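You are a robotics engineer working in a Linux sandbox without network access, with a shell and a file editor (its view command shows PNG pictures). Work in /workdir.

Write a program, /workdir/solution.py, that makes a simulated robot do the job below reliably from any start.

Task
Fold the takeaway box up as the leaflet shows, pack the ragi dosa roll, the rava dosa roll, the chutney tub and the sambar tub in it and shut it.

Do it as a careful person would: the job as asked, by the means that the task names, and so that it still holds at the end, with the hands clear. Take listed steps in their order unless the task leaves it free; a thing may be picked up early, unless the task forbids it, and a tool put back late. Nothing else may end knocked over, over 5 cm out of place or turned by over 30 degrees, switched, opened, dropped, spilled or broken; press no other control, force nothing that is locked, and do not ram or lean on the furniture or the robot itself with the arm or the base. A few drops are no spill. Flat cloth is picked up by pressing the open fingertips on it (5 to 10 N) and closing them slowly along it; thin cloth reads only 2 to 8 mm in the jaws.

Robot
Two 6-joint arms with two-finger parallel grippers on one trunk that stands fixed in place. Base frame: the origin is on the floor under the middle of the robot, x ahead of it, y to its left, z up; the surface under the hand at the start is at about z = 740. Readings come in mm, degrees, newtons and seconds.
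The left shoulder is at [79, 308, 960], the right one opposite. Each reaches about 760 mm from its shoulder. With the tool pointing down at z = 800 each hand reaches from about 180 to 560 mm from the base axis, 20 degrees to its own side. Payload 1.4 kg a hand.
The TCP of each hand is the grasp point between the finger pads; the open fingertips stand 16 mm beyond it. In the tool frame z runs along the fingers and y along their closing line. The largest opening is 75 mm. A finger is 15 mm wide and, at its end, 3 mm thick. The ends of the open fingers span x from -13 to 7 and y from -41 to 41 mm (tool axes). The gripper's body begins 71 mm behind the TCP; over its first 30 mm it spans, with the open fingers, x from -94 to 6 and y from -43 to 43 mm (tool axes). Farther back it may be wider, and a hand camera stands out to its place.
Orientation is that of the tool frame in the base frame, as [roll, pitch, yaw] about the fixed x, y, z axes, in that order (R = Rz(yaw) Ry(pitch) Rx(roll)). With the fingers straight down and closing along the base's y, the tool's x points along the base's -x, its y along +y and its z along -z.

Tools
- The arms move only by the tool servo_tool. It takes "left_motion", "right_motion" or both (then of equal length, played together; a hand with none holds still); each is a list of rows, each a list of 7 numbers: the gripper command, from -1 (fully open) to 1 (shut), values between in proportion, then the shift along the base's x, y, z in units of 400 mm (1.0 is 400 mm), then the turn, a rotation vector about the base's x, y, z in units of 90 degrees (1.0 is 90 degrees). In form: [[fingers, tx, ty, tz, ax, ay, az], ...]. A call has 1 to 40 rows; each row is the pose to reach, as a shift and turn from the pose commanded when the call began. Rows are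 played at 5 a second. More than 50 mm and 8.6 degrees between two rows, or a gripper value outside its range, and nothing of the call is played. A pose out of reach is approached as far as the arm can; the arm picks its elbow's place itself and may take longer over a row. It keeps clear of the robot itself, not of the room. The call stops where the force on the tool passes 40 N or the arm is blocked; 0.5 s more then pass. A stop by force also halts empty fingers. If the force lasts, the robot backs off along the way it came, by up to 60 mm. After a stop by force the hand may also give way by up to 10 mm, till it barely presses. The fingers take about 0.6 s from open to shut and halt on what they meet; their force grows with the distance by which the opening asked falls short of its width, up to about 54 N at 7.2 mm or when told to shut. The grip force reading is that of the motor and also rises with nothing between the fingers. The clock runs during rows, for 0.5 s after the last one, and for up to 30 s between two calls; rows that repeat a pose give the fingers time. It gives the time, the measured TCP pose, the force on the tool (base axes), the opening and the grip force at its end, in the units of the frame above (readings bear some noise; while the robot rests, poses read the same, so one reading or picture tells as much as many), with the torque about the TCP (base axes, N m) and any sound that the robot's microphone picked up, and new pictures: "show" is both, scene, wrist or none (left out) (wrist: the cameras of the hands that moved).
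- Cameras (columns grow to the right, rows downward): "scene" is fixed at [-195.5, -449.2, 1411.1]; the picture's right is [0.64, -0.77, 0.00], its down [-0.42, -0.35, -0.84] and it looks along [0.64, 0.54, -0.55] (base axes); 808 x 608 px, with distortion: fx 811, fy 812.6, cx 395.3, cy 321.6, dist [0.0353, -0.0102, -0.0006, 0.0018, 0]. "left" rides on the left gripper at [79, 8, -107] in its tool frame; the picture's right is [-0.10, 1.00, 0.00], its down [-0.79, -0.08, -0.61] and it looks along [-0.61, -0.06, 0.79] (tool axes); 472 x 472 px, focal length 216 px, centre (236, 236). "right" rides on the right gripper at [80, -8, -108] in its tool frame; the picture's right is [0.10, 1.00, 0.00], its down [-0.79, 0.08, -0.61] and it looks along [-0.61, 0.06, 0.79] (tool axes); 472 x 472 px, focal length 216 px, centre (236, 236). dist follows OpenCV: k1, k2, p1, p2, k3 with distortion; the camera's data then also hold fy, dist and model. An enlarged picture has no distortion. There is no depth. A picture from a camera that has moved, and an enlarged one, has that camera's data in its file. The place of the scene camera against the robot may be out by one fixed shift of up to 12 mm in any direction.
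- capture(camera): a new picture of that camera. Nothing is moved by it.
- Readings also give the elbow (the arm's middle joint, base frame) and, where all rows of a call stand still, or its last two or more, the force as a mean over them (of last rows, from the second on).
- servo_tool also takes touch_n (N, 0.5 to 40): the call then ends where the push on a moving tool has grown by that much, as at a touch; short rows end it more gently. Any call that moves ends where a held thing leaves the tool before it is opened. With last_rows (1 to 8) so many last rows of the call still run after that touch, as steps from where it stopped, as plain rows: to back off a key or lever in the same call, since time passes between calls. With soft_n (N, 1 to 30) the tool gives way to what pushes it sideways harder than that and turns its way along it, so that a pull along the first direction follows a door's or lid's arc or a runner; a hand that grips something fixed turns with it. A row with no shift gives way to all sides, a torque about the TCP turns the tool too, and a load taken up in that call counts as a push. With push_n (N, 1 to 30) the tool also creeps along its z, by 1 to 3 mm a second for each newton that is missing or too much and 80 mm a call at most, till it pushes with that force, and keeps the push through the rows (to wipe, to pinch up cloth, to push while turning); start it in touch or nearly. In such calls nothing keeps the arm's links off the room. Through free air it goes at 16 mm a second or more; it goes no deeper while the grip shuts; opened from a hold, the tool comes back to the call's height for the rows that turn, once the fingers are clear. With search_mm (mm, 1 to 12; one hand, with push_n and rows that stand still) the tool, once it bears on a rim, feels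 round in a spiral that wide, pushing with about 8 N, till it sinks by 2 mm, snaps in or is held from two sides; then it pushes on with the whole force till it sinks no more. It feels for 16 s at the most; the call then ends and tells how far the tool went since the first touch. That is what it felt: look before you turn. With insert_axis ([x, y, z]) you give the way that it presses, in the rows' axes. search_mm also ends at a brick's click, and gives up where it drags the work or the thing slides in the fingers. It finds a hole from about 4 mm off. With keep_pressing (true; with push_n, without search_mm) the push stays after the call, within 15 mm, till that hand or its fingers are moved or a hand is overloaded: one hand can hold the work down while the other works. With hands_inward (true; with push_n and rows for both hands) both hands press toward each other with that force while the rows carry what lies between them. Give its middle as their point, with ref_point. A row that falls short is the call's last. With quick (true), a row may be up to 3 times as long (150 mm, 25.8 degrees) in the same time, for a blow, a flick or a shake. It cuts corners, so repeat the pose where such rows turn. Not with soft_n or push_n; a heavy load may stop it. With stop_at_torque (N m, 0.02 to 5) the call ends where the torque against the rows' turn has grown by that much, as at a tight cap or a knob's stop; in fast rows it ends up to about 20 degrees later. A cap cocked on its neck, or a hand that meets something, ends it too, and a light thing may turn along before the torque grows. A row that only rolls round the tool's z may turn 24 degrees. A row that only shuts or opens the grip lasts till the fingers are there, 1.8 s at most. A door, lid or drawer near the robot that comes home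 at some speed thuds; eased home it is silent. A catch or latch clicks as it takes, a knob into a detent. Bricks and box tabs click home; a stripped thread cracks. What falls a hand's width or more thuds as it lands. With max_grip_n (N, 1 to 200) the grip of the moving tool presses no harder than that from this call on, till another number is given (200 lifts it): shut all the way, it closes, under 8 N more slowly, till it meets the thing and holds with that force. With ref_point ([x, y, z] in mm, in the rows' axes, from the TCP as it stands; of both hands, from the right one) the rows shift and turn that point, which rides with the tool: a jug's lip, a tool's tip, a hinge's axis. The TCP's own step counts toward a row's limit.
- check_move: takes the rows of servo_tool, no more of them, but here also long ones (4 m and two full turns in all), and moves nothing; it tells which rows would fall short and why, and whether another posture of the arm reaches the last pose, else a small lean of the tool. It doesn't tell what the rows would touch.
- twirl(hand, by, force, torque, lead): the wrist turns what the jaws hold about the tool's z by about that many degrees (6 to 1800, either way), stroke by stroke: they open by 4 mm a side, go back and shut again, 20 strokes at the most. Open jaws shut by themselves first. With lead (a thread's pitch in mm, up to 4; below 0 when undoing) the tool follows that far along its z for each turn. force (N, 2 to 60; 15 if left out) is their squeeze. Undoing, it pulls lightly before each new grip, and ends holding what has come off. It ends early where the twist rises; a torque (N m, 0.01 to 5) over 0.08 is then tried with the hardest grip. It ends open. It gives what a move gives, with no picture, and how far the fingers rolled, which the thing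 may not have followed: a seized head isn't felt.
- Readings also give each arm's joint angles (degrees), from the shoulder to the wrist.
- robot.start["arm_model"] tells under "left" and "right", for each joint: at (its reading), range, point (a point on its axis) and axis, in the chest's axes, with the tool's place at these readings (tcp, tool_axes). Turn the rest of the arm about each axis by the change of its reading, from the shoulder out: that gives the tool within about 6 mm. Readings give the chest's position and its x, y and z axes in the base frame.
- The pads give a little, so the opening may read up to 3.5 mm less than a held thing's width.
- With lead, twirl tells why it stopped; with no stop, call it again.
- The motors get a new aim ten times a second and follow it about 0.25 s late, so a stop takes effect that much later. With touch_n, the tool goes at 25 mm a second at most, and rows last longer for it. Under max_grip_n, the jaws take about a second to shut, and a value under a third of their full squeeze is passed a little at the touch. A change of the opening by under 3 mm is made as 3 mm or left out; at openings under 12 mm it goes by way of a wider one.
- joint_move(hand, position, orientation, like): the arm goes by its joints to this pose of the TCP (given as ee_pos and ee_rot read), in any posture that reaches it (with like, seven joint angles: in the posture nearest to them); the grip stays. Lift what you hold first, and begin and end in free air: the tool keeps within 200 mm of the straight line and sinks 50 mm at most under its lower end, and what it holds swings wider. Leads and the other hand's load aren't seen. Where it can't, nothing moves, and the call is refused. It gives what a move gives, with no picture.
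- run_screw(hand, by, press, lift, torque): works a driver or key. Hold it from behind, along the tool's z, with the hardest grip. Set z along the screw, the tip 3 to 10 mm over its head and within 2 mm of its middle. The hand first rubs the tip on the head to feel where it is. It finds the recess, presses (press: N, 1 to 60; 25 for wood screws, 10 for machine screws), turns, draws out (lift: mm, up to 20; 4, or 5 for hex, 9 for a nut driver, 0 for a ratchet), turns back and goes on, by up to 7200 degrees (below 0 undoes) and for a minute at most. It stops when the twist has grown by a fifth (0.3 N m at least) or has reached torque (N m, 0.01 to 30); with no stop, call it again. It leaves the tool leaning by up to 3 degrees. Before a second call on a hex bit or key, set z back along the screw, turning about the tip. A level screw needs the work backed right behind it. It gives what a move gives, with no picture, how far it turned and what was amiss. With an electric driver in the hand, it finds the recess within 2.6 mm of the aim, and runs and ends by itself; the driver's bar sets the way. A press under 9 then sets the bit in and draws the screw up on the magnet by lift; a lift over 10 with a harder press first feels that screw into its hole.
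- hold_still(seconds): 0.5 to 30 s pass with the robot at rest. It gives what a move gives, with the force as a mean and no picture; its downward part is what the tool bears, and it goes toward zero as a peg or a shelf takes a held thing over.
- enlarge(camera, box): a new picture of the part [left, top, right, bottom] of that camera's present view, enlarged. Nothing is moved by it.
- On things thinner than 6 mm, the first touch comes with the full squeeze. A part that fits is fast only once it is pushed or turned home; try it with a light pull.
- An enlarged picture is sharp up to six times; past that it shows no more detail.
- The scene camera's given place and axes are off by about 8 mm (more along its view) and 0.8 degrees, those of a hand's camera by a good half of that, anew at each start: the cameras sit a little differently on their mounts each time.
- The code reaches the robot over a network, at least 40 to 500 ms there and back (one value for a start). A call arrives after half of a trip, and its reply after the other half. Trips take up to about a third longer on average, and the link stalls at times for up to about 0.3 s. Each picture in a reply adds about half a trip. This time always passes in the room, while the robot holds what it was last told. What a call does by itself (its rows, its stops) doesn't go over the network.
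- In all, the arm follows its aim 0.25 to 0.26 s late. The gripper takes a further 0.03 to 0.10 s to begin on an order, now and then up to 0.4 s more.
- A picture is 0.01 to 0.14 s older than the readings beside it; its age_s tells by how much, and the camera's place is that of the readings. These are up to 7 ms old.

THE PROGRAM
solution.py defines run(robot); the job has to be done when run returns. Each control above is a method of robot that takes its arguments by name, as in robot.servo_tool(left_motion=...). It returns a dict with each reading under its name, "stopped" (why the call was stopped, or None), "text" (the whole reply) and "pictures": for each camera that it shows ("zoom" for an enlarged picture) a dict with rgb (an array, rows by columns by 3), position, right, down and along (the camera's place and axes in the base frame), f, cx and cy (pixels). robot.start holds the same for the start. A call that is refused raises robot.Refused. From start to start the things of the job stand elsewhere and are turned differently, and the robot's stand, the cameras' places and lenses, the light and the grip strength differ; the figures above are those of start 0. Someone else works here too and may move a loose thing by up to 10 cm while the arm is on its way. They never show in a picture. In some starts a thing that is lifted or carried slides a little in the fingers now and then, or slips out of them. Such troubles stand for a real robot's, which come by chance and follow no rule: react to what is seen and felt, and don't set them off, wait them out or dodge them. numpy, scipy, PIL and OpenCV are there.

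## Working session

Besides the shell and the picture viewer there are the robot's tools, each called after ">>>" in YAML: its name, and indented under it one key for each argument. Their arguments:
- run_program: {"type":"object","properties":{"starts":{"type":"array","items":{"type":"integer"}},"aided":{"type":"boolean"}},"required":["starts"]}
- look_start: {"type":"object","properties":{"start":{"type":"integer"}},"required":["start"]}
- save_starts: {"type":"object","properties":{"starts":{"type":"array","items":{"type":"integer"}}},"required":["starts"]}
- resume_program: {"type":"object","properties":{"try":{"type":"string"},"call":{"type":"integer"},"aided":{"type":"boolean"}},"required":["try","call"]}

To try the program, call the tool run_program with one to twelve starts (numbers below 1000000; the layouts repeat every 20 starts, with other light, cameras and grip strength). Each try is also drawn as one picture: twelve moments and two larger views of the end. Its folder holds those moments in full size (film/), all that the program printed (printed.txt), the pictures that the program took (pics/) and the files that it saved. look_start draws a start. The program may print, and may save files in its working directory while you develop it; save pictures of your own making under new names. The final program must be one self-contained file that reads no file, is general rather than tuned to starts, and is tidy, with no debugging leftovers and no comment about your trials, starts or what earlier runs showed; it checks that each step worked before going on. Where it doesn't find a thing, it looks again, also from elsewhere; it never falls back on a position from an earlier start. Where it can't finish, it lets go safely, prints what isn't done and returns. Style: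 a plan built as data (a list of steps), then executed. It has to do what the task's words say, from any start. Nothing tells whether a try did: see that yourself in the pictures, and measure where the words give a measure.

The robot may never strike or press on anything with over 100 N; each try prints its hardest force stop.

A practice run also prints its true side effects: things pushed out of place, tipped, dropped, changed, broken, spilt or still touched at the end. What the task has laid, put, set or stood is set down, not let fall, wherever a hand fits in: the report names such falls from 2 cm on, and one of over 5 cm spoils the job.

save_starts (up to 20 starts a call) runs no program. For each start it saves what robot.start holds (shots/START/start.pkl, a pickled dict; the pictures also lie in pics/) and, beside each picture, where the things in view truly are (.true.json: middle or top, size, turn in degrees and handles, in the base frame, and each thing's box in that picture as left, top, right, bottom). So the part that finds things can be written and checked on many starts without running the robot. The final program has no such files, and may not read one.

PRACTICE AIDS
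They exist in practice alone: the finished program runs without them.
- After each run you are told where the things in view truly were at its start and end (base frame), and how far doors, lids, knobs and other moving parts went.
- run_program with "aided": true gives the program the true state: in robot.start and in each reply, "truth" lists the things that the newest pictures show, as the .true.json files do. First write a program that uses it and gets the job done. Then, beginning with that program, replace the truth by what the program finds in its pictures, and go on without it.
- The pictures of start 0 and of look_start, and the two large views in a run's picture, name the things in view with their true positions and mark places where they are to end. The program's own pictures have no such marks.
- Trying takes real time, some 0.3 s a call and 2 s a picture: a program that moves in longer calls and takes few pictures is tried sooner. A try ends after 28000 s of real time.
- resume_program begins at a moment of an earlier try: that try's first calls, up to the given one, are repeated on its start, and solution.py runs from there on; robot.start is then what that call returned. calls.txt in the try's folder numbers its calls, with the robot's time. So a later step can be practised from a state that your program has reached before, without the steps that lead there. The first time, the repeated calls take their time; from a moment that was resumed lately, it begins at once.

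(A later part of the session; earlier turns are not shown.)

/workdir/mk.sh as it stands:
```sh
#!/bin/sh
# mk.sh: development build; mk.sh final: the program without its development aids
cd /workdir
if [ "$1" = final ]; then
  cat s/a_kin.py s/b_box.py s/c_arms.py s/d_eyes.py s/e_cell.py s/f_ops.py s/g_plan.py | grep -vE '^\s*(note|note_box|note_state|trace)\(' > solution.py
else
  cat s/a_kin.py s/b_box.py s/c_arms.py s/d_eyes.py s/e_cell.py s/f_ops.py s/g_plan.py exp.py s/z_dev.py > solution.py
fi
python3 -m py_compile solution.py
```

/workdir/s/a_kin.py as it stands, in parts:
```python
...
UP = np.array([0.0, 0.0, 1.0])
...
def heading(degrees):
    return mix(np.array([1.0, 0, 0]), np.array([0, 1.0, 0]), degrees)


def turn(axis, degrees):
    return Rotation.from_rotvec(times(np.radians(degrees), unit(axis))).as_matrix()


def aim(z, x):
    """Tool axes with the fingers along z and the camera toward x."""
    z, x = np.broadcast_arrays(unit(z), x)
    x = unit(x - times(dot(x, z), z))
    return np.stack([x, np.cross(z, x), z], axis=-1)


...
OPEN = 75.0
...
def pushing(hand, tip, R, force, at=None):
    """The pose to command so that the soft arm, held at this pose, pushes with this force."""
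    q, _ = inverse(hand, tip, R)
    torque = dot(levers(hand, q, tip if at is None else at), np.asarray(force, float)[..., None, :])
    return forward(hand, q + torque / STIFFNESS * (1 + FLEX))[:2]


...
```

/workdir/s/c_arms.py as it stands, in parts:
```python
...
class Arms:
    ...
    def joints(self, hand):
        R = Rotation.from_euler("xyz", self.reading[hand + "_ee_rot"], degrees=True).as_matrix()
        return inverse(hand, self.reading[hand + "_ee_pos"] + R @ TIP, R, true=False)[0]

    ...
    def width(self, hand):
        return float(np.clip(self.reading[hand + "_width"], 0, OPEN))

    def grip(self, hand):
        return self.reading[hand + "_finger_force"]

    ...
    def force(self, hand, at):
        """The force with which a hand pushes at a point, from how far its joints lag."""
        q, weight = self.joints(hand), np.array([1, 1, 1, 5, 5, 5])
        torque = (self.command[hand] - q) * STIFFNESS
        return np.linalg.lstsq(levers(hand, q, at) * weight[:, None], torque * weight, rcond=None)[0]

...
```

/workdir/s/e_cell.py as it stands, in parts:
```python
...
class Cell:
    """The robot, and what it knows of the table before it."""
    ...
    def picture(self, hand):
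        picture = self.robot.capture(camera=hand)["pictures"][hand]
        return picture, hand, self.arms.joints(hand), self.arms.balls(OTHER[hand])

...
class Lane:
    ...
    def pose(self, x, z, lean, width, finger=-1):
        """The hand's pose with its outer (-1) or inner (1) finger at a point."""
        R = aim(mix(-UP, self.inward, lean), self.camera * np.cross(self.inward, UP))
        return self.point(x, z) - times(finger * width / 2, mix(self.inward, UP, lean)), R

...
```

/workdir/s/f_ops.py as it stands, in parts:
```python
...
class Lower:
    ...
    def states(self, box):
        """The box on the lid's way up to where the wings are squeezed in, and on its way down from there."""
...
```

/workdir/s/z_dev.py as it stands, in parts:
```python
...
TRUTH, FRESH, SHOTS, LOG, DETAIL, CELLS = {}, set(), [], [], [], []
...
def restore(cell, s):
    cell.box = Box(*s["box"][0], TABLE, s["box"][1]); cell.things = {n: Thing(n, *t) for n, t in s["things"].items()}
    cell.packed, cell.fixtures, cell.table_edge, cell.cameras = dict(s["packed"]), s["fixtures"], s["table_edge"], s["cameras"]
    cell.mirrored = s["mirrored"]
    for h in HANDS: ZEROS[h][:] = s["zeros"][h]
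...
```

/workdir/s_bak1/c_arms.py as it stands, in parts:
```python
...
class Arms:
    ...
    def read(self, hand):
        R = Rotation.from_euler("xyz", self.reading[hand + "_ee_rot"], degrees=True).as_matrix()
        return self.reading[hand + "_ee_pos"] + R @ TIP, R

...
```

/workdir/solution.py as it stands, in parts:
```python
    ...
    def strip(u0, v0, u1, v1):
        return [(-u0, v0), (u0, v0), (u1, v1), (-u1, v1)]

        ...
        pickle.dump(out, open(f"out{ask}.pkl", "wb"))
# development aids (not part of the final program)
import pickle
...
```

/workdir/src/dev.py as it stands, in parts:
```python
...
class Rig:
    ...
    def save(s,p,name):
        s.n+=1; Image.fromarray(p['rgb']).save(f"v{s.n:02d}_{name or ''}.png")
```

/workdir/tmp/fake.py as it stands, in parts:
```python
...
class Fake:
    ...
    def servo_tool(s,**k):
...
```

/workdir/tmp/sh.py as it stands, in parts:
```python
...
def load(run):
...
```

>>> resume_program:
  try: "086_start115"
  call: 556
  aided: true

```text
start 115: the program ran to its end; ended at 1799 s after 585 calls; force stops 0; side effects: parcel roll broken; parcel roll is still touched; picture: runs/101_start115/film.png
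truly, at the start (base frame, mm): takeaway box middle [303.0, 106.0, 741.0], turned -169.0 degrees; ragi dosa roll middle [453.0, -520.0, 756.0], turned 41.0 degrees; takeaway box inside top [303.0, 104.0, 743.0], turned -169.0 degrees; rava dosa roll middle [500.0, -482.0, 756.0], turned 38.0 degrees; chutney tub middle [419.0, 357.0, 754.0], turned 10.0 degrees; sambar tub middle [637.0, 362.0, 754.0], turned -13.0 degrees; takeaway box lid middle [350.0, -130.0, 741.0], turned to 0.0 degrees (shut 90.0, open 0.0); takeaway box lid flap middle [372.0, -242.0, 741.0], turned to 0.0 degrees (shut 90.0, open 0.0); takeaway box left side middle [419.0, 129.0, 741.0], turned to 0.0 degrees (shut 90.0, open 0.0); takeaway box left front ear middle [394.0, 249.0, 741.0], turned to -0.0 degrees (shut 90.0, open 0.0); takeaway box front wall middle [279.0, 227.0, 741.0], turned to -0.0 degrees (shut 90.0, open 0.0); takeaway box right lid wing middle [245.0, -155.0, 741.0], turned to 0.0 degrees (shut 90.0, open 0.0); takeaway box wall top middle [273.0, 256.0, 741.0], turned to -0.0 degrees (shut 90.0, open 0.0); takeaway box left lid wing middle [457.0, -113.0, 741.0], turned to 0.0 degrees (shut 90.0, open 0.0); takeaway box inner wall middle [267.0, 285.0, 741.0], turned to -0.0 degrees (shut 90.0, open 0.0); takeaway box back wall middle [327.0, -15.0, 741.0], turned to -0.0 degrees (shut 90.0, open 0.0)
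truly, at the end (base frame, mm): takeaway box middle [363.0, 1.0, 741.0], turned -82.0 degrees; ragi dosa roll middle [372.0, -53.0, 755.0], turned 98.0 degrees; rava dosa roll middle [517.0, -508.0, 756.0], turned 37.0 degrees; chutney tub middle [418.0, 357.0, 754.0], turned 10.0 degrees; sambar tub middle [637.0, 362.0, 754.0], turned -13.0 degrees; steel dosa platter middle [484.0, -508.0, 744.0], turned 38.0 degrees; takeaway box left side middle [350.0, 91.0, 768.0], turned to 90.3 degrees (shut 90.0, open 0.0); takeaway box left lid wing middle [489.0, 111.0, 876.0], turned to 78.4 degrees (shut 90.0, open 0.0); takeaway box left back ear middle [448.0, 75.0, 768.0], turned to 87.1 degrees (shut 90.0, open 0.0); takeaway box right side middle [376.0, -90.0, 768.0], turned to 89.7 degrees (shut 90.0, open 0.0); takeaway box wall top middle [270.0, -13.0, 794.0], turned to 90.8 degrees (shut 90.0, open 0.0); takeaway box right lid wing middle [515.0, -70.0, 876.0], turned to 76.5 degrees (shut 90.0, open 0.0); takeaway box front wall middle [267.0, -13.0, 768.0], turned to 89.5 degrees (shut 90.0, open 0.0); takeaway box lid middle [521.0, 23.0, 867.0], turned to 28.8 degrees (shut 90.0, open 0.0); takeaway box right back ear middle [464.0, -48.0, 768.0], turned to 89.4 degrees (shut 90.0, open 0.0); takeaway box lid flap middle [530.0, 25.0, 969.0], turned to 64.9 degrees (shut 90.0, open 0.0)
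truly, parts that move: takeaway box lid turns from 90 (shut) to 0 (open) degrees: 0 at the start, 0 to 28.8 on the way, 28.8 at the end; takeaway box lid flap turns from 90 (shut) to 0 (open) degrees: 0 at the start, 0 to 64.9 on the way, 64.9 at the end; takeaway box left side turns from 90 (shut) to 0 (open) degrees: 0 at the start, 0 to 90.3 on the way, 90.3 at the end; takeaway box left front ear turns from 90 (shut) to 0 (open) degrees: -0 at the start, -0 to -0 on the way, -0 at the end; takeaway box front wall turns from 90 (shut) to 0 (open) degrees: -0 at the start, -0 to 89.5 on the way, 89.5 at the end; takeaway box right lid wing turns from 90 (shut) to 0 (open) degrees: 0 at the start, 0 to 76.5 on the way, 76.5 at the end; takeaway box wall top turns from 90 (shut) to 0 (open) degrees: -0 at the start, -0 to 90.8 on the way, 90.8 at the end; takeaway box left lid wing turns from 90 (shut) to 0 (open) degrees: 0 at the start, 0 to 78.4 on the way, 78.4 at the end
0 1.0s 27.9 1.1s 28.1 1.3s 27.6 1.2s 28.5 || 0.6 1.1s 27.9 1.1s 27.9 1.2s 28.1 1.2s 28.1 || 1.2 1.3s 28.1 1.3s 27.6 1.3s 27.7 1.3s 27.9 || 2.2 1.3s 27.7 0.8s 27.9 1.4s 27.9 1.4s 28.1 || 4 1.3s 28.1 1.3s 28.1 1.4s 28.5 1.3s 28.3 || 
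30.3 90 stops 0 w0 [33.4 33.4 34.  34.4 34.4] w [28.7 28.7 28.9 29.1 29.4 30.1 30.8] f [0.  0.  0.1 0.2 0.6 2.1 2.5]
29.6/1.5 30.2/1.0 30.8/0.4 29.4/1.4 29.1/2.5 30.6/0.0 28.7/0.1 28.7/0.4 28.9/0.3 28.9/0.1 29.8/0.2 28.9/0.0 29.1/0.1 30.0/0.0 29.1/0.0 29.1/0.2 29.3/0.3 29.3/0.3
29.3 90 stops 0 w0 [33.4 33.5 34.  34.4 34.6] w [27.6 27.6 27.9 28.1 28.5 29.4 29.6] f [0.  0.  0.1 0.3 0.5 1.  1.1]
28.3/0.1 27.7/0.4 29.1/0.1 28.3/0.5 28.3/0.2 27.7/0.3 28.1/0.0 28.3/0.4 27.7/0.4 27.9/0.5 28.1/0.2 28.5/0.3 27.9/0.1 28.1/0.4 29.4/0.0 27.7/0.0 27.9/1.0 28.1/0.0
```

```bash
cd /workdir; python3 - <<'E'
import pickle, numpy as np
o=pickle.load(open('runs/101_start115/out30.3.pkl','rb'))
for i in range(0,44): print(i, "%.1f>%.1f/%.1f%s %.1f"%(o[i][3],o[i][0],o[i][1],'!' if o[i][2] else ' ',o[i][4]), end=' | ' if i%6<5 else '\n')
E
```

```text
0 34.4>29.6/1.5  1.6 | 1 33.6>29.1/2.0  1.6 | 2 34.0>29.4/2.1  1.6 | 3 34.4>29.6/1.9  1.7 | 4 33.6>29.1/2.0  1.6 | 5 34.0>30.2/1.0  1.6
6 34.4>29.6/1.6  1.7 | 7 33.6>29.1/2.1  1.7 | 8 34.0>29.3/1.7  1.7 | 9 34.4>29.6/1.6  1.7 | 10 33.6>30.8/0.4  1.7 | 11 33.6>29.1/1.4  1.7
12 34.0>29.4/2.2  1.6 | 13 34.4>29.6/1.3  1.6 | 14 33.6>29.1/2.0  1.6 | 15 34.0>29.4/1.4  1.6 | 16 34.4>29.6/1.0  1.7 | 17 33.6>29.1/2.4  1.7
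18 34.0>29.4/2.1  1.7 | 19 34.4>29.6/1.4  1.7 | 20 33.6>29.1/2.5  1.7 | 21 34.0>29.4/1.7  1.7 | 22 34.4>30.6/0.0  1.7 | 23 33.4>29.4/0.1  1.7
24 33.4>29.4/0.0  1.7 | 25 33.4>30.6/0.0  1.7 | 26 33.4>29.4/0.4  1.7 | 27 33.4>29.4/0.0  1.7 | 28 33.4>29.4/0.0  1.7 | 29 33.4>29.4/0.0  1.7
30 33.4>28.7/0.1  1.7 | 31 33.6>28.7/1.0  1.7 | 32 33.6>28.7/0.2  1.6 | 33 33.6>28.7/0.1  1.7 | 34 33.6>28.7/0.5  1.7 | 35 33.6>28.7/0.4  1.6
36 33.6>28.7/0.2  1.6 | 37 33.6>28.7/0.2  1.6 | 38 33.6>28.7/0.4  1.6 | 39 33.6>28.9/0.1  1.6 | 40 33.8>28.9/0.3  1.6 | 41 33.8>28.9/0.3  1.7
42 33.8>28.9/0.1  1.6 | 43 33.8>28.9/0.1  1.7 | 
```

```bash
cd /workdir; cat > exp.py <<'E'


def run(robot):
    cell = Cell(robot)
    def go(*rows, **k):
        return robot.servo_tool(right_motion=[[1 - 2 * w / OPEN, 0, 0, dz / 400, 0, 0, 0] for w, dz in rows], **k)
    go((48, 0), (48, 0), max_grip_n=200)
    for low, ask, n in ((29.0, 30.3, 220),):
        out, weak = [], 0
        for i in range(n):
            r0 = go((48, 0), (48, 0), (48, 2.4))
            r = go((low, -2.4), *[(ask, -2.4)] * 4)
            s, dt = bool(r["stopped"]), r["t"] - r0["t"]
            if r["stopped"]: r = robot.hold_still(seconds=0.8)
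            out.append((r["right_width"], r["right_finger_force"], s, r0["right_width"], dt))
            weak = weak + 1 if r["right_finger_force"] < 0.4 and r["right_width"] < 29.8 else 0
            if weak > 5: break
        w, f, s, w0, dt = np.array(out).T
        print(ask, len(w), "stops", int(s.sum()), "w0", np.percentile(w0, [0, 5, 50, 95, 100]), "w", np.percentile(w, [0, 5, 25, 50, 75, 95, 100]), "f", np.percentile(f, [0, 5, 25, 50, 75, 95, 100]))
        print(" ".join(f"{a:.1f}/{b:.1f}" for a, b in zip(w[::8], f[::8])), "|", " ".join(f"{a:.1f}/{b:.1f}/{c:.1f}" for a, b, c in zip(w[-10:], f[-10:], dt[-10:])))
        pickle.dump(out, open(f"out.pkl", "wb"))
    r = go((34, 0), (34, 0)); r = go(*[(20, 0)] * 7, max_grip_n=2)
    print("probe", r["right_width"], r["right_finger_force"]); go((48, 0), (48, 0), max_grip_n=200)
E
./mk.sh
```

```text
(no output)
```

>>> resume_program:
  try: "086_start115"
  call: 556
  aided: true

```text
start 115: the program ran to its end; ended at 1737 s after 444 calls; force stops 0; side effects: parcel roll broken; picture: runs/102_start115/film.png
truly, at the start (base frame, mm): takeaway box middle [303.0, 106.0, 741.0], turned -169.0 degrees; ragi dosa roll middle [453.0, -520.0, 756.0], turned 41.0 degrees; takeaway box inside top [303.0, 104.0, 743.0], turned -169.0 degrees; rava dosa roll middle [500.0, -482.0, 756.0], turned 38.0 degrees; chutney tub middle [419.0, 357.0, 754.0], turned 10.0 degrees; sambar tub middle [637.0, 362.0, 754.0], turned -13.0 degrees; takeaway box lid middle [350.0, -130.0, 741.0], turned to 0.0 degrees (shut 90.0, open 0.0); takeaway box lid flap middle [372.0, -242.0, 741.0], turned to 0.0 degrees (shut 90.0, open 0.0); takeaway box left side middle [419.0, 129.0, 741.0], turned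 to 0.0 degrees (shut 90.0, open 0.0); takeaway box left front ear middle [394.0, 249.0, 741.0], turned to -0.0 degrees (shut 90.0, open 0.0); takeaway box front wall middle [279.0, 227.0, 741.0], turned to -0.0 degrees (shut 90.0, open 0.0); takeaway box right lid wing middle [245.0, -155.0, 741.0], turned to 0.0 degrees (shut 90.0, open 0.0); takeaway box wall top middle [273.0, 256.0, 741.0], turned to -0.0 degrees (shut 90.0, open 0.0); takeaway box left lid wing middle [457.0, -113.0, 741.0], turned to 0.0 degrees (shut 90.0, open 0.0); takeaway box inner wall middle [267.0, 285.0, 741.0], turned to -0.0 degrees (shut 90.0, open 0.0); takeaway box back wall middle [327.0, -15.0, 741.0], turned to -0.0 degrees (shut 90.0, open 0.0)
truly, at the end (base frame, mm): takeaway box middle [363.0, 1.0, 741.0], turned -82.0 degrees; ragi dosa roll middle [372.0, -53.0, 755.0], turned 98.0 degrees; rava dosa roll middle [506.0, -490.0, 756.0], turned 38.0 degrees; chutney tub middle [418.0, 357.0, 754.0], turned 10.0 degrees; sambar tub middle [637.0, 362.0, 754.0], turned -13.0 degrees; steel dosa platter middle [477.0, -501.0, 744.0], turned 39.0 degrees; takeaway box left side middle [350.0, 91.0, 768.0], turned to 90.3 degrees (shut 90.0, open 0.0); takeaway box left lid wing middle [489.0, 111.0, 876.0], turned to 78.4 degrees (shut 90.0, open 0.0); takeaway box left back ear middle [448.0, 75.0, 768.0], turned to 87.1 degrees (shut 90.0, open 0.0); takeaway box right side middle [376.0, -90.0, 768.0], turned to 89.7 degrees (shut 90.0, open 0.0); takeaway box right lid wing middle [515.0, -70.0, 876.0], turned to 76.5 degrees (shut 90.0, open 0.0); takeaway box wall top middle [270.0, -13.0, 794.0], turned to 90.8 degrees (shut 90.0, open 0.0); takeaway box front wall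 middle [267.0, -13.0, 768.0], turned to 89.5 degrees (shut 90.0, open 0.0); takeaway box right back ear middle [464.0, -48.0, 768.0], turned to 89.4 degrees (shut 90.0, open 0.0); takeaway box lid middle [521.0, 23.0, 867.0], turned to 28.8 degrees (shut 90.0, open 0.0); takeaway box lid flap middle [530.0, 25.0, 969.0], turned to 64.9 degrees (shut 90.0, open 0.0)
truly, parts that move: takeaway box lid turns from 90 (shut) to 0 (open) degrees: 0 at the start, 0 to 28.8 on the way, 28.8 at the end; takeaway box lid flap turns from 90 (shut) to 0 (open) degrees: 0 at the start, 0 to 64.9 on the way, 64.9 at the end; takeaway box left side turns from 90 (shut) to 0 (open) degrees: 0 at the start, 0 to 90.3 on the way, 90.3 at the end; takeaway box left front ear turns from 90 (shut) to 0 (open) degrees: -0 at the start, -0 to -0 on the way, -0 at the end; takeaway box front wall turns from 90 (shut) to 0 (open) degrees: -0 at the start, -0 to 89.5 on the way, 89.5 at the end; takeaway box right lid wing turns from 90 (shut) to 0 (open) degrees: 0 at the start, 0 to 76.5 on the way, 76.5 at the end; takeaway box wall top turns from 90 (shut) to 0 (open) degrees: -0 at the start, -0 to 90.8 on the way, 90.8 at the end; takeaway box left lid wing turns from 90 (shut) to 0 (open) degrees: 0 at the start, 0 to 78.4 on the way, 78.4 at the end
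30.3 220 stops 0 w0 [47.5 47.5 48.  48.5 48.5] w [28.7 29.8 30.  30.2 30.6 30.8 30.8] f [0.  0.  0.  0.1 0.1 0.2 2.9]
30.4/1.9 30.8/0.1 29.8/0.1 30.4/0.0 30.6/0.1 30.8/0.1 29.8/0.0 30.8/0.0 30.4/0.0 30.2/0.1 30.6/0.1 30.2/0.1 30.4/0.1 30.8/0.0 30.2/0.1 30.2/0.1 29.8/0.0 30.8/0.1 29.8/0.0 30.2/0.1 30.8/0.1 30.8/0.1 29.8/0.1 29.8/0.1 30.4/0.1 29.8/0.0 30.0/0.1 30.2/0.1 | 30.2/0.0/1.6 30.2/0.0/1.6 30.2/0.0/1.7 30.2/0.1/1.6 30.0/0.0/1.7 30.8/0.0/1.6 30.2/0.1/1.6 30.2/0.1/1.7 30.8/0.0/1.7 30.2/0.2/1.7
probe 24.1 3.5
```

```bash
cd /workdir; for d in runs/08[3-6]_start*; do echo -n "$(basename $d | sed 's/_start/:/') "; grep -A1 -E "pack (ragi|rava)" $d/detail.txt >/dev/null; python3 - <<E
import re
L=open('$d/detail.txt').read().split('\n'); out=[]; roll=False
for l in L:
    if '] pack ' in l: roll='roll' in l
    m=re.search(r'\]\s+(held|at) ([\d.]+) ([\d.]+)',l)
    if m and roll: out.append(('' if m[1]=='held' else '>')+m[2]+'/'+m[3])
print(' '.join(out).replace(' >','>'), end=' | ')
E
done; echo; grep -l "roll broken" runs/08*/printed.txt runs/08*/*.txt 2>/dev/null | head
```

```text
083:61 27.9/3.4>28.2/3.2 27.9/2.4>27.9/3.3 | 083:62  | 083:63 26.7/4.4>26.7/3.9 27.9/3.3>27.9/2.8 | 083:65 27.6/3.5>27.6/4.4 27.0/5.0>27.0/5.8 27.6/3.8>27.6/3.9 | 083:67 27.0/5.1>26.8/3.8 27.8/3.0>27.8/3.3 | 083:68 27.0/4.6>27.2/4.6 27.8/3.5>27.8/3.4 | 083:69 26.8/4.2>26.8/4.5 27.0/4.3>27.0/4.7 | 083:70 26.1/6.0>26.1/5.9 28.1/2.9>28.1/3.0 | 083:71 28.3/2.9>28.3/2.7 28.0/3.5 25.2/1.6 28.0/3.2>28.0/3.4 | 083:72 27.5/3.7>27.5/3.8 27.2/4.5>27.2/4.1 28.0/3.5>28.0/3.7 | 083:78 27.8/3.1>27.8/3.0 27.8/4.1>27.8/3.5 | 083:79 27.9/2.7>27.9/2.8 26.9/4.6>26.9/4.5 | 084:62 27.9/3.0>23.9/7.0 25.3/4.3>25.2/4.4 28.0/3.2>28.0/3.1 | 084:71 28.3/2.2>26.6/4.9 27.6/4.2>27.6/2.9 | 084:72 27.8/3.8>27.8/3.7 27.5/4.2>27.5/3.9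 | 084:79 27.9/3.3>27.9/3.1 27.9/3.5>27.9/3.7 | 084:82 28.1/3.6>28.1/3.2 28.1/2.4>28.1/3.6 | 084:83 27.7/3.4>27.7/3.4 27.7/3.3>27.7/3.3 | 084:87  | 084:88 27.2/5.0>27.2/4.5 26.9/4.1>27.2/4.6 | 084:89 26.9/4.8>26.9/5.0 26.9/4.3>26.9/4.5 | 084:90 26.8/4.1>27.0/4.3 28.1/3.4>28.1/3.2 28.1/3.3>28.1/4.0 | 084:93 26.8/4.0>26.8/4.9 28.0/3.1>28.0/3.3 | 084:96 27.6/3.1>27.6/3.1 26.9/5.0>26.9/5.2 | 085:100 27.8/3.2>27.8/3.2 27.8/3.7>27.8/2.6 | 085:101 27.9/3.2>27.9/3.0 27.9/3.7>28.1/3.3 | 085:104 26.0/0.4 26.6/0.4 26.6/0.1 26.9/0.1 26.6/0.0 26.6/0.0 24.1/0.5 | 085:105 28.0/2.7>28.0/3.0 28.0/3.4>28.0/2.9 | 085:106 27.6/3.7>27.6/3.2 26.9/4.6>26.9/4.8 | 085:107 27.6/3.2>27.6/2.9 27.6/3.5>27.6/3.5 | 085:110 28.0/3.8>28.0/3.5 27.2/4.1>27.2/4.8 28.0/3.3>28.0/3.4 | 085:112  | 085:114 27.2/3.5>27.2/3.9 28.0/3.3>28.0/3.0 | 085:115 27.7/3.5>27.7/3.0 27.6/3.9>27.6/3.6 | 085:117 28.0/3.2 25.8/3.5>25.8/3.5 25.6/6.6>25.6/7.2 | 085:118  | 086:100 26.9/3.8>26.9/3.2 27.8/3.8>27.8/3.4 | 086:104 26.9/4.9>26.9/4.8 27.7/3.5>27.7/3.6 | 086:112 27.4/3.9>27.4/3.7 27.6/3.8>27.6/4.3 | 086:115 27.0/4.2>27.2/5.0 23.6/2.3>23.6/1.9 | 086:118 26.7/4.2>26.7/5.1 27.6/3.7>27.6/3.2 | 086:122 27.9/2.8>27.9/2.6 27.9/3.0>27.9/3.1 | 086:123 27.9/3.0>27.9/3.0 27.9/2.9>27.9/3.4 | 086:127 27.7/2.5>27.7/2.8 27.7/3.1>27.7/3.0 27.4/3.6>27.4/2.9 | 086:129 27.6/4.0>27.6/3.8 26.8/4.6>26.8/5.3 | 086:133 27.7/2.5>27.7/3.2 27.0/5.0>27.0/4.6 | 086:137 27.8/3.5>27.8/2.9 26.7/5.7>26.7/4.8 | 086:139  | 
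```

```bash
cd /workdir; python3 - <<'E'
import numpy as np, pickle
t=np.array([float(l.split()[1]) for l in open('runs/095_start115/calls.txt')])
d=np.diff(t)[555:]
i=1+160*3+2
print(d[i:i+3*20].reshape(-1,3).round(1).T)
print('air1', d[1:1+150].reshape(-1,3)[:,1].round(1))
print('air2', d[151:301].reshape(-1,3)[:,1].round(1))
o=pickle.load(open('runs/102_start115/out.pkl','rb'))
print([("%.1f>%.1f/%.1f %.1f"%(x[3],x[0],x[1],x[4])) for x in o[:10]])
E
python3 - <<'E'
for r in ('087','088','091'):
    s=open(f'/workdir/runs/{r}_start115/solution.py').read()
    a=s.rfind('def run(robot):',0,s.find('# development aids')); print(s[a:s.find('# development aids')].strip()[:900]); print()
E
```

```text
[[1.5 1.5 1.5 1.4 1.4 1.4 1.4 1.4 1.4 1.4 1.5 1.4 1.3 1.5 1.7 1.2 1.5 1.5
  1.3 1.5]
 [1.4 1.4 0.9 1.4 1.1 1.1 1.1 1.5 1.3 0.9 1.3 1.4 0.8 1.3 1.3 0.8 0.8 0.8
  1.3 1.3]
 [2.4 2.4 2.5 2.5 2.4 2.5 2.4 2.5 2.5 2.4 2.5 2.4 2.4 2.4 2.5 2.4 2.4 2.4
  2.5 2.5]]
air1 [0.8 0.8 0.8 0.9 1.4 1.3 1.4 1.4 1.4 1.3 1.3 1.3 0.8 0.9 1.3 1.4 1.3 0.9
 1.3 1.4 1.4 1.3 1.3 1.3 1.3 1.4 1.4 1.4 0.9 0.8 0.8 1.3 1.4 0.9 1.4 0.9
 0.9 1.4 0.9 1.4 0.9 0.8 1.3 0.8 1.3 1.3 1.4 1.4 0.8 0.9]
air2 [1.2 1.2 1.3 1.3 1.3 1.2 1.1 1.3 1.2 1.2 1.2 1.2 1.3 1.3 1.2 1.2 1.2 1.2
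 1.  1.3 1.2 1.3 1.3 1.  1.  1.3 1.3 1.3 1.3 1.  1.  1.2 1.2 1.2 1.2 1.2
 1.3 1.  1.3 1.2 1.2 1.2 1.  1.2 1.3 1.3 1.3 1.3 1.3 1. ]
['48.1>30.4/1.9 1.7', '48.5>28.7/2.9 1.7', '47.5>30.2/1.2 1.6', '48.3>30.6/0.1 2.0', '47.7>30.0/0.2 1.6', '48.1>30.8/0.1 1.7', '47.7>30.8/0.0 1.7', '47.7>30.8/0.0 1.7', '47.7>30.8/0.1 1.7', '47.7>30.8/0.0 1.6']
def run(robot):
    cell = Cell(robot)
    def go(w, n, **k):
        r = robot.servo_tool(right_motion=[[1 - 2 * w / OPEN, 0, 0, 0, 0, 0, 0]] * n, **k)
        print(f"{r['t']:.1f} ask {w} {k} -> {r['right_width']:.1f} {r['right_finger_force']:.1f} {(r['stopped'] or '')[:140]}")
        return r
    r = go(27.2, 8, max_grip_n=4.5)
    if r["stopped"]:
        print(r["text"][:900])
        r = robot.hold_still(seconds=1)
        print(r["right_width"], r["right_finger_force"])
        go(27.2, 5, max_grip_n=4.5)
    for i in range(8):
        go(34, 3, max_grip_n=200)
        go(27.2, 8, max_grip_n=4.5)

def run(robot):
    cell = Cell(robot)
    def go(w, n, **k):
        r = robot.servo_tool(right_motion=[[1 - 2 * w / OPEN, 0, 0, 0, 0, 0, 0]] * n, **k)
        return f"{r['right_width']:.1f}/{r['right_finger_force']:.1f}" + ("!" if r["stopped"] else "")
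    for ask in (27.2, 26.2):
        for i in range(20):
            print(go(ask, 4, max_grip_n=200), end=" ")
            go(34, 2)
        print()

def run(robot):
    cell = Cell(robot)
    def go(w, n, **k):
        return robot.servo_tool(right_motion=[[1 - 2 * w / OPEN, 0, 0, 0, 0, 0, 0]] * n, **k)
    show = lambda r: f"{r['right_width']:.1f}/{r['right_finger_force']:.1f}" + ("!" if r["stopped"] else "")
    for grip, ask in ((1, 27.2), (2, 27.2), (3, 27.2), (1, 0), (2, 0), (3, 0)):
        print(grip, ask, end=": ")
        for i in range(7):
            t = go(36, 2, max_grip_n=200)["t"]
            r = go(ask, 1, max_grip_n=grip)
            print(f"({r['t'] - t:.1f}s){show(r)}>{show(robot.hold_still(seconds=0.5))}>{show(robot.hold_still(seconds=1.5))}", end=" ")
        print()
```

```bash
cd /workdir; cat > exp.py <<'E'


def run(robot):
    cell = Cell(robot)
    restore(cell, [s for n, _, s in pickle.load(open("/workdir/runs/086_start115/states.pkl", "rb")) if n == 550][0])
    arms, hand = cell.arms, "right"
    arms.command[hand] = arms.joints(hand)
    tip, R = arms.pose(hand)
    arms.jaws[hand] = 34
    def show():
        p = arms.pose(hand)[0]
        return f"z{p[2] - 744:.0f} F{-arms.force(hand, p)[2]:.0f} {arms.width(hand):.1f}/{arms.grip(hand):.1f}"
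    def roll():
        cell.picture(hand); t = TRUTH["rava dosa roll"]
        return t["centre"], t["tilt"]
    R = aim(-UP, heading(38 + 90) * np.sign(R[:, 0] @ heading(128))) if 0 else R
    print(R.round(2).T.tolist(), tip)
    tip[2] = 751
    arms.go(hand, (tip, R, 38), rest=2)
    for w, F, rock in ((30.0, 5, 7), (29.3, 5, 7), (29.3, 7, 10), (28.5, 7, 10)):
        arms.go(hand, (tip, R, 38), rest=2)
        arms.go(hand, (None, None, 33), rest=3); out = [show()]
        arms.go(hand, (tip + UP * 24,), step=10, rest=1)
        arms.go(hand, (None, None, w), rest=3)
        arms.go(hand, (tip + UP * 8,), step=6)
        for k in range(4):
            arms.go(hand, *(pushing(hand, tip + UP * 2, turn(R[:, 1], a) @ R, -F * UP) for a in (rock, -rock, 0)), step=10)
            out.append(show())
        print(w, F, rock, " | ".join(out))
        arms.go(hand, (tip, R), (tip + UP * 18,), step=8, rest=2); print("  up", show(), roll())
        arms.go(hand, (tip,), step=8, rest=2)
        arms.go(hand, (None, None, 38), rest=3)
E
./mk.sh
```

```text
(no output)
```

>>> resume_program:
  try: "086_start115"
  call: 556
  aided: true

```text
start 115: the program ran to its end; ended at 1128 s after 53 calls; force stops 0; side effects: parcel roll broken; parcel roll is still touched; picture: runs/103_start115/film.png
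truly, at the start (base frame, mm): takeaway box middle [303.0, 106.0, 741.0], turned -169.0 degrees; ragi dosa roll middle [453.0, -520.0, 756.0], turned 41.0 degrees; takeaway box inside top [303.0, 104.0, 743.0], turned -169.0 degrees; rava dosa roll middle [500.0, -482.0, 756.0], turned 38.0 degrees; chutney tub middle [419.0, 357.0, 754.0], turned 10.0 degrees; sambar tub middle [637.0, 362.0, 754.0], turned -13.0 degrees; takeaway box lid middle [350.0, -130.0, 741.0], turned to 0.0 degrees (shut 90.0, open 0.0); takeaway box lid flap middle [372.0, -242.0, 741.0], turned to 0.0 degrees (shut 90.0, open 0.0); takeaway box left side middle [419.0, 129.0, 741.0], turned to 0.0 degrees (shut 90.0, open 0.0); takeaway box left front ear middle [394.0, 249.0, 741.0], turned to -0.0 degrees (shut 90.0, open 0.0); takeaway box front wall middle [279.0, 227.0, 741.0], turned to -0.0 degrees (shut 90.0, open 0.0); takeaway box right lid wing middle [245.0, -155.0, 741.0], turned to 0.0 degrees (shut 90.0, open 0.0); takeaway box wall top middle [273.0, 256.0, 741.0], turned to -0.0 degrees (shut 90.0, open 0.0); takeaway box left lid wing middle [457.0, -113.0, 741.0], turned to 0.0 degrees (shut 90.0, open 0.0); takeaway box inner wall middle [267.0, 285.0, 741.0], turned to -0.0 degrees (shut 90.0, open 0.0); takeaway box back wall middle [327.0, -15.0, 741.0], turned to -0.0 degrees (shut 90.0, open 0.0)
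truly, at the end (base frame, mm): takeaway box middle [363.0, 1.0, 741.0], turned -82.0 degrees; ragi dosa roll middle [372.0, -53.0, 755.0], turned 98.0 degrees; rava dosa roll middle [502.0, -479.0, 755.0], turned 38.0 degrees; chutney tub middle [418.0, 357.0, 754.0], turned 10.0 degrees; sambar tub middle [637.0, 362.0, 754.0], turned -13.0 degrees; steel dosa platter middle [477.0, -499.0, 744.0], turned 39.0 degrees; takeaway box left side middle [350.0, 91.0, 768.0], turned to 90.3 degrees (shut 90.0, open 0.0); takeaway box left lid wing middle [489.0, 111.0, 876.0], turned to 78.4 degrees (shut 90.0, open 0.0); takeaway box left back ear middle [448.0, 75.0, 768.0], turned to 87.1 degrees (shut 90.0, open 0.0); takeaway box right side middle [376.0, -90.0, 768.0], turned to 89.7 degrees (shut 90.0, open 0.0); takeaway box right lid wing middle [515.0, -70.0, 876.0], turned to 76.5 degrees (shut 90.0, open 0.0); takeaway box wall top middle [270.0, -13.0, 794.0], turned to 90.8 degrees (shut 90.0, open 0.0); takeaway box front wall middle [267.0, -13.0, 768.0], turned to 89.5 degrees (shut 90.0, open 0.0); takeaway box right back ear middle [464.0, -48.0, 768.0], turned to 89.4 degrees (shut 90.0, open 0.0); takeaway box lid middle [521.0, 23.0, 867.0], turned to 28.8 degrees (shut 90.0, open 0.0); takeaway box lid flap middle [530.0, 25.0, 969.0], turned to 64.9 degrees (shut 90.0, open 0.0)
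truly, parts that move: takeaway box lid turns from 90 (shut) to 0 (open) degrees: 0 at the start, 0 to 28.8 on the way, 28.8 at the end; takeaway box lid flap turns from 90 (shut) to 0 (open) degrees: 0 at the start, 0 to 64.9 on the way, 64.9 at the end; takeaway box left side turns from 90 (shut) to 0 (open) degrees: 0 at the start, 0 to 90.3 on the way, 90.3 at the end; takeaway box left front ear turns from 90 (shut) to 0 (open) degrees: -0 at the start, -0 to -0 on the way, -0 at the end; takeaway box front wall turns from 90 (shut) to 0 (open) degrees: -0 at the start, -0 to 89.5 on the way, 89.5 at the end; takeaway box right lid wing turns from 90 (shut) to 0 (open) degrees: 0 at the start, 0 to 76.5 on the way, 76.5 at the end; takeaway box wall top turns from 90 (shut) to 0 (open) degrees: -0 at the start, -0 to 90.8 on the way, 90.8 at the end; takeaway box left lid wing turns from 90 (shut) to 0 (open) degrees: 0 at the start, 0 to 78.4 on the way, 78.4 at the end
[[-0.64, 0.74, -0.2], [0.76, 0.61, -0.21], [-0.03, -0.29, -0.96]] [ 509.5 -482.6  754.6]
30.0 5 7 z7 F-0 33.1/0.1 | z5 F1 30.0/0.2 | z5 F2 30.0/0.2 | z5 F1 30.0/0.5 | z5 F1 30.0/0.5
  up z22 F-3 30.2/1.9 ([500.0, -483.0, 774.0], 24)
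29.3 5 7 z5 F-2 33.2/0.0 | z4 F1 29.4/1.4 | z4 F1 29.4/1.2 | z4 F1 29.4/0.8 | z5 F1 29.4/1.3
  up z20 F-4 29.4/1.6 ([500.0, -483.0, 773.0], 10)
29.3 7 10 z6 F-1 32.7/0.7 | z5 F3 28.7/0.1 | z4 F3 28.7/0.1 | z4 F3 28.7/0.1 | z4 F3 28.7/0.1
  up z22 F-3 28.9/0.1 ([497.0, -483.0, 755.0], 4)
28.5 7 10 z7 F-0 32.9/0.1 | z4 F3 28.1/0.0 | z4 F3 28.3/0.1 | z4 F3 28.1/0.0 | z4 F3 28.1/0.0
  up z22 F-3 28.3/0.0 ([498.0, -482.0, 755.0], 4)
```

```bash
cd /workdir; ls runs/103_start115 runs/103_start115/pics | head -30; python3 - <<'E'
import pickle, numpy as np
L=pickle.load(open('runs/103_start115/log.pkl','rb'))
for i,(rows,r) in enumerate(L):
    w=list(rows.values())[0]
    print(i, "t%.1f ask %.1f n%d -> %.1f/%.1f"%(r['t']-1048,w[-1][2],len(w),r['right_width'],r['right_finger_force']), 'F',np.round(r['right_wrist_force']), (r['stopped'] or '')[:60], end='\n' if i%2 else ' || ')
    if i>36: break
E
python3 - <<'E'
from PIL import Image
import glob
f=sorted(glob.glob('/workdir/runs/103_start115/pics/*.png'))
ims=[Image.open(x).crop((110,130,370,390)).resize((390,390)) for x in f]
m=Image.new('RGB',(390*len(ims),390))
for i,x in enumerate(ims): m.paste(x,(390*i,0))
m.save('/workdir/tmp/m.png')
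E
```

```text
runs/103_start115:
calls.txt
detail.txt
film
film.png
log.pkl
pics
printed.txt
shots.pkl
solution.py
states.pkl

runs/103_start115/pics:
625_right.json
625_right.png
638_right.json
638_right.png
652_right.json
652_right.png
665_right.json
665_right.png
0 t1.4 ask 38.0 n3 -> 38.0/0.1 F [-2.  1. -1.]  || 1 t2.7 ask 38.0 n3 -> 38.0/0.1 F [-2.  1.  1.] 
2 t4.3 ask 33.0 n4 -> 33.1/0.1 F [0. 0. 1.]  || 3 t5.9 ask 33.0 n4 -> 33.1/0.0 F [ 2. -1. -1.] 
4 t7.3 ask 30.0 n4 -> 30.0/0.0 F [ 0.  0. -1.]  || 5 t8.6 ask 30.0 n3 -> 30.0/0.4 F [-4.  3.  3.] 
6 t10.2 ask 30.0 n5 -> 30.0/0.2 F [-9.  2.  3.]  || 7 t11.7 ask 30.0 n4 -> 30.0/0.2 F [-8.  2.  1.] 
8 t13.1 ask 30.0 n4 -> 30.0/0.5 F [-8.  2.  2.]  || 9 t14.6 ask 30.0 n4 -> 30.0/0.5 F [-8.  2.  1.] 
10 t16.4 ask 30.0 n6 -> 30.2/1.9 F [ 6. -1. -3.]  || 11 t18.3 ask 30.0 n5 -> 30.2/1.8 F [-1.  1.  1.] 
12 t19.7 ask 38.0 n4 -> 38.4/0.1 F [-0.  1. -0.]  || 13 t20.9 ask 38.0 n3 -> 38.4/0.0 F [-0.  1.  0.] 
14 t22.4 ask 33.0 n4 -> 33.2/0.0 F [ 5. -1. -0.]  || 15 t23.8 ask 33.0 n4 -> 33.2/0.1 F [ 2. -1. -0.] 
16 t25.3 ask 29.3 n4 -> 29.3/0.0 F [-1. -0. -1.]  || 17 t26.5 ask 29.3 n3 -> 29.4/0.9 F [ 4. -1.  3.] 
18 t28.3 ask 29.3 n5 -> 29.4/1.4 F [-8.  3.  4.]  || 19 t29.7 ask 29.3 n4 -> 29.4/1.2 F [-8.  3.  3.] 
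20 t31.2 ask 29.3 n4 -> 29.4/0.8 F [-9.  2.  3.]  || 21 t32.7 ask 29.3 n4 -> 29.4/1.3 F [-8.  4.  4.] 
22 t34.6 ask 29.3 n6 -> 29.4/1.6 F [-0. -1. -3.]  || 23 t36.4 ask 29.3 n5 -> 29.4/1.9 F [-2.  0.  0.] 
24 t38.1 ask 38.0 n4 -> 38.6/0.0 F [ 0. -1.  1.]  || 25 t39.3 ask 38.0 n3 -> 38.6/0.1 F [ 0. -0.  1.] 
26 t41.0 ask 33.0 n4 -> 32.7/0.7 F [-0.  0.  0.]  || 27 t42.4 ask 33.0 n4 -> 32.5/0.0 F [ 3. -0. -1.] 
28 t43.8 ask 29.3 n4 -> 29.4/0.2 F [-4.  2.  0.]  || 29 t45.1 ask 29.3 n3 -> 29.6/1.6 F [-9.  2.  4.] 
30 t47.3 ask 29.3 n7 -> 28.7/0.1 F [-10.   3.   5.]  || 31 t49.3 ask 29.3 n7 -> 28.7/0.1 F [-8.  1.  6.] 
32 t51.4 ask 29.3 n7 -> 28.7/0.1 F [-8.  1.  3.]  || 33 t53.4 ask 29.3 n7 -> 28.7/0.1 F [-7.  2.  5.] 
34 t55.3 ask 29.3 n6 -> 28.9/0.1 F [ 2.  0. -1.]  || 35 t57.1 ask 29.3 n5 -> 28.9/0.0 F [ 1. -1.  1.] 
36 t58.8 ask 38.0 n4 -> 37.8/0.1 F [ 5. -1.  0.]  || 37 t60.0 ask 38.0 n3 -> 37.8/0.1 F [ 4. -1. -0.] 
```

View /workdir/tmp/m.png

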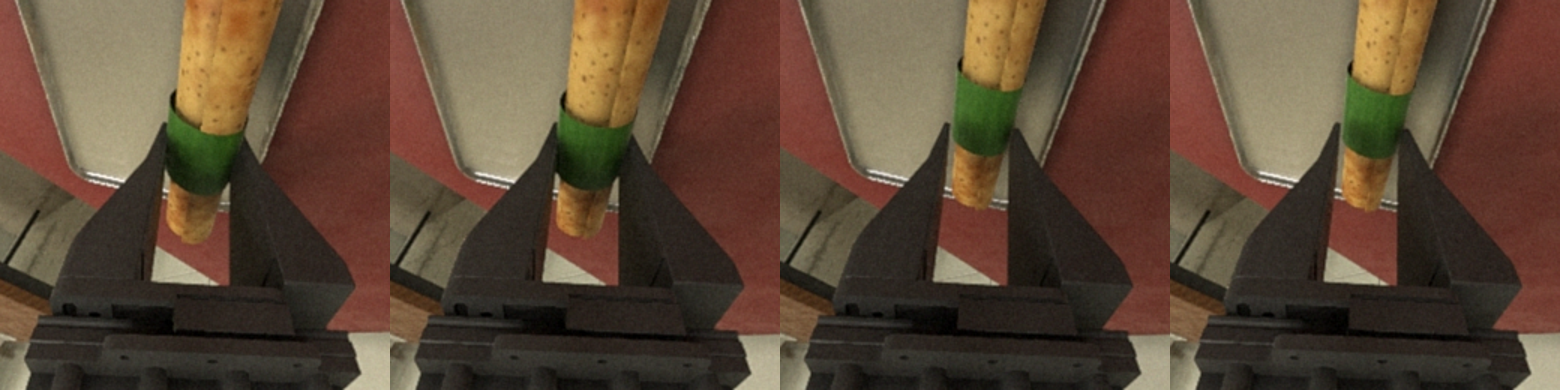

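```bash
cd /workdir; cat > exp.py <<'E'


def run(robot):
    cell = Cell(robot)
    arms, hand = cell.arms, "right"
    tip, R = arms.pose(hand)
    arms.jaws[hand] = 34
    arms.go(hand, (None, None, 50), rest=2, max_grip_n=200)
    tip = np.array([503.0, -479, 751])
    out, weak = [], 0
    for i in range(110):
        arms.go(hand, (tip, R, 50), rest=1)
        arms.go(hand, (None, None, 34), rest=2)
        arms.go(hand, (tip + UP * 28,), step=15, rest=1)
        arms.go(hand, (None, None, 28.6), rest=3)
        w0 = arms.width(hand)
        arms.go(hand, (tip + UP * 10, R, w0 + 1.3), *(pushing(hand, tip + UP * z, turn(R[:, 1], a) @ R, -4 * UP) for z, a in ((7, 7), (4, -7), (2, 7), (2, -7), (2, 0))), step=10, rest=1)
        p = arms.pose(hand)[0]
        a = (w0, arms.width(hand), arms.grip(hand), p[2] - 744)
        arms.go(hand, (tip + UP * 8, R), step=8, rest=1)
        out.append((*a, arms.width(hand), arms.grip(hand)))
        arms.go(hand, (tip, R), step=8)
        weak = weak + 1 if out[-1][-1] < 0.6 else 0
        if weak > 3: break
    arms.go(hand, (tip, R, 50), rest=1)
    o = np.array(out)
    print(len(o), np.percentile(o, [0, 10, 50, 90, 100], axis=0).T.tolist() and np.percentile(o, [0, 10, 50, 90, 100], axis=0).T)
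    print(" ".join(f"{a[4]:.1f}/{a[5]:.1f}" for a in out[::4]), "|", *[np.array(a) for a in out[-6:]])
E
./mk.sh
```

```text
(no output)
```

>>> resume_program:
  try: "086_start115"
  call: 556
  aided: true

```text
start 115: the program ran to its end; ended at 1145 s after 65 calls; force stops 0; side effects: parcel roll broken; parcel platter is still touched; picture: runs/104_start115/film.png
truly, at the start (base frame, mm): takeaway box middle [303.0, 106.0, 741.0], turned -169.0 degrees; ragi dosa roll middle [453.0, -520.0, 756.0], turned 41.0 degrees; takeaway box inside top [303.0, 104.0, 743.0], turned -169.0 degrees; rava dosa roll middle [500.0, -482.0, 756.0], turned 38.0 degrees; chutney tub middle [419.0, 357.0, 754.0], turned 10.0 degrees; sambar tub middle [637.0, 362.0, 754.0], turned -13.0 degrees; takeaway box lid middle [350.0, -130.0, 741.0], turned to 0.0 degrees (shut 90.0, open 0.0); takeaway box lid flap middle [372.0, -242.0, 741.0], turned to 0.0 degrees (shut 90.0, open 0.0); takeaway box left side middle [419.0, 129.0, 741.0], turned to 0.0 degrees (shut 90.0, open 0.0); takeaway box left front ear middle [394.0, 249.0, 741.0], turned to -0.0 degrees (shut 90.0, open 0.0); takeaway box front wall middle [279.0, 227.0, 741.0], turned to -0.0 degrees (shut 90.0, open 0.0); takeaway box right lid wing middle [245.0, -155.0, 741.0], turned to 0.0 degrees (shut 90.0, open 0.0); takeaway box wall top middle [273.0, 256.0, 741.0], turned to -0.0 degrees (shut 90.0, open 0.0); takeaway box left lid wing middle [457.0, -113.0, 741.0], turned to 0.0 degrees (shut 90.0, open 0.0); takeaway box inner wall middle [267.0, 285.0, 741.0], turned to -0.0 degrees (shut 90.0, open 0.0); takeaway box back wall middle [327.0, -15.0, 741.0], turned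 to -0.0 degrees (shut 90.0, open 0.0)
truly, at the end (base frame, mm): takeaway box middle [363.0, 1.0, 741.0], turned -82.0 degrees; ragi dosa roll middle [372.0, -53.0, 755.0], turned 98.0 degrees; rava dosa roll middle [499.0, -485.0, 755.0], turned 38.0 degrees; chutney tub middle [418.0, 357.0, 754.0], turned 10.0 degrees; sambar tub middle [637.0, 362.0, 754.0], turned -13.0 degrees; steel dosa platter middle [492.0, -487.0, 744.0], turned 39.0 degrees; takeaway box left side middle [350.0, 91.0, 768.0], turned to 90.3 degrees (shut 90.0, open 0.0); takeaway box left lid wing middle [489.0, 111.0, 876.0], turned to 78.4 degrees (shut 90.0, open 0.0); takeaway box left back ear middle [448.0, 75.0, 768.0], turned to 87.1 degrees (shut 90.0, open 0.0); takeaway box right side middle [376.0, -90.0, 768.0], turned to 89.7 degrees (shut 90.0, open 0.0); takeaway box right lid wing middle [515.0, -70.0, 876.0], turned to 76.5 degrees (shut 90.0, open 0.0); takeaway box wall top middle [270.0, -13.0, 794.0], turned to 90.8 degrees (shut 90.0, open 0.0); takeaway box right back ear middle [464.0, -48.0, 768.0], turned to 89.4 degrees (shut 90.0, open 0.0); takeaway box front wall middle [267.0, -13.0, 768.0], turned to 89.5 degrees (shut 90.0, open 0.0); takeaway box lid middle [521.0, 23.0, 867.0], turned to 28.8 degrees (shut 90.0, open 0.0); takeaway box lid flap middle [530.0, 25.0, 969.0], turned to 64.9 degrees (shut 90.0, open 0.0)
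truly, parts that move: takeaway box lid turns from 90 (shut) to 0 (open) degrees: 0 at the start, 0 to 28.8 on the way, 28.8 at the end; takeaway box lid flap turns from 90 (shut) to 0 (open) degrees: 0 at the start, 0 to 64.9 on the way, 64.9 at the end; takeaway box left side turns from 90 (shut) to 0 (open) degrees: 0 at the start, 0 to 90.3 on the way, 90.3 at the end; takeaway box left front ear turns from 90 (shut) to 0 (open) degrees: -0 at the start, -0 to -0 on the way, -0 at the end; takeaway box front wall turns from 90 (shut) to 0 (open) degrees: -0 at the start, -0 to 89.5 on the way, 89.5 at the end; takeaway box right lid wing turns from 90 (shut) to 0 (open) degrees: 0 at the start, 0 to 76.5 on the way, 76.5 at the end; takeaway box wall top turns from 90 (shut) to 0 (open) degrees: -0 at the start, -0 to 90.8 on the way, 90.8 at the end; takeaway box left lid wing turns from 90 (shut) to 0 (open) degrees: 0 at the start, 0 to 78.4 on the way, 78.4 at the end
9 [[28.1 28.1 28.9 28.9 29.1]
 [28.3 28.3 28.9 29.1 29.1]
 [ 0.1  0.1  0.7  1.4  1.7]
 [ 5.7  5.7  6.2  8.4 16.3]
 [28.3 28.5 28.9 29.1 29.3]
 [ 0.1  0.2  1.1  1.9  2. ]]
29.1/1.8 28.7/1.9 29.1/0.5 | [28.1 28.3  1.3  5.7 28.5  2. ] [28.3 28.7  1.7 16.3 28.7  1.9] [28.7 28.7  0.7  6.2 28.7  0.2] [28.9 28.9  0.7  6.2 28.9  0.2] [28.9 28.9  0.6  6.  28.9  0.1] [28.9 29.1  0.1  5.7 29.1  0.5]
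```

```bash
cd /workdir; cat > exp.py <<'E'


def run(robot):
    cell = Cell(robot)
    def go(*rows, **k):
        return robot.servo_tool(right_motion=[[1 - 2 * w / OPEN, 0, 0, dz / 400, 0, 0, 0] for w, dz in rows], **k)
    go((38.5, 0), (38.5, 0), max_grip_n=200)
    for low, ask, n in ((29.0, 30.3, 200),):
        out, weak = [], 0
        for i in range(n):
            r0 = go((38.5, 0), (38.5, 0), (38.5, 2.4))
            r = go((low, -2.4), *[(ask, -2.4)] * 4)
            s, dt = bool(r["stopped"]), r["t"] - r0["t"]
            if r["stopped"]: r = robot.hold_still(seconds=0.8)
            out.append((r["right_width"], r["right_finger_force"], s, r0["right_width"], dt))
            weak = weak + 1 if r["right_finger_force"] < 0.4 else 0
            if weak > 7: break
        w, f, s, w0, dt = np.array(out).T
        print(ask, len(w), "stops", int(s.sum()), "w0", np.percentile(w0, [0, 5, 50, 95, 100]), "w", np.percentile(w, [0, 5, 25, 50, 75, 95, 100]), "f", np.percentile(f, [0, 5, 25, 50, 75, 95, 100]))
        print(" ".join(f"{a:.1f}/{b:.1f}" for a, b in zip(w[::8], f[::8])), "|", " ".join(f"{a:.1f}/{b:.1f}/{c:.1f}" for a, b, c in zip(w[-14:], f[-14:], dt[-14:])))
        pickle.dump(out, open(f"out.pkl", "wb"))
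    r = go((34, 0), (34, 0)); r = go(*[(20, 0)] * 7, max_grip_n=2)
    print("probe", r["right_width"], r["right_finger_force"]); go((48, 0), (48, 0), max_grip_n=200)
E
./mk.sh
```

```text
(no output)
```

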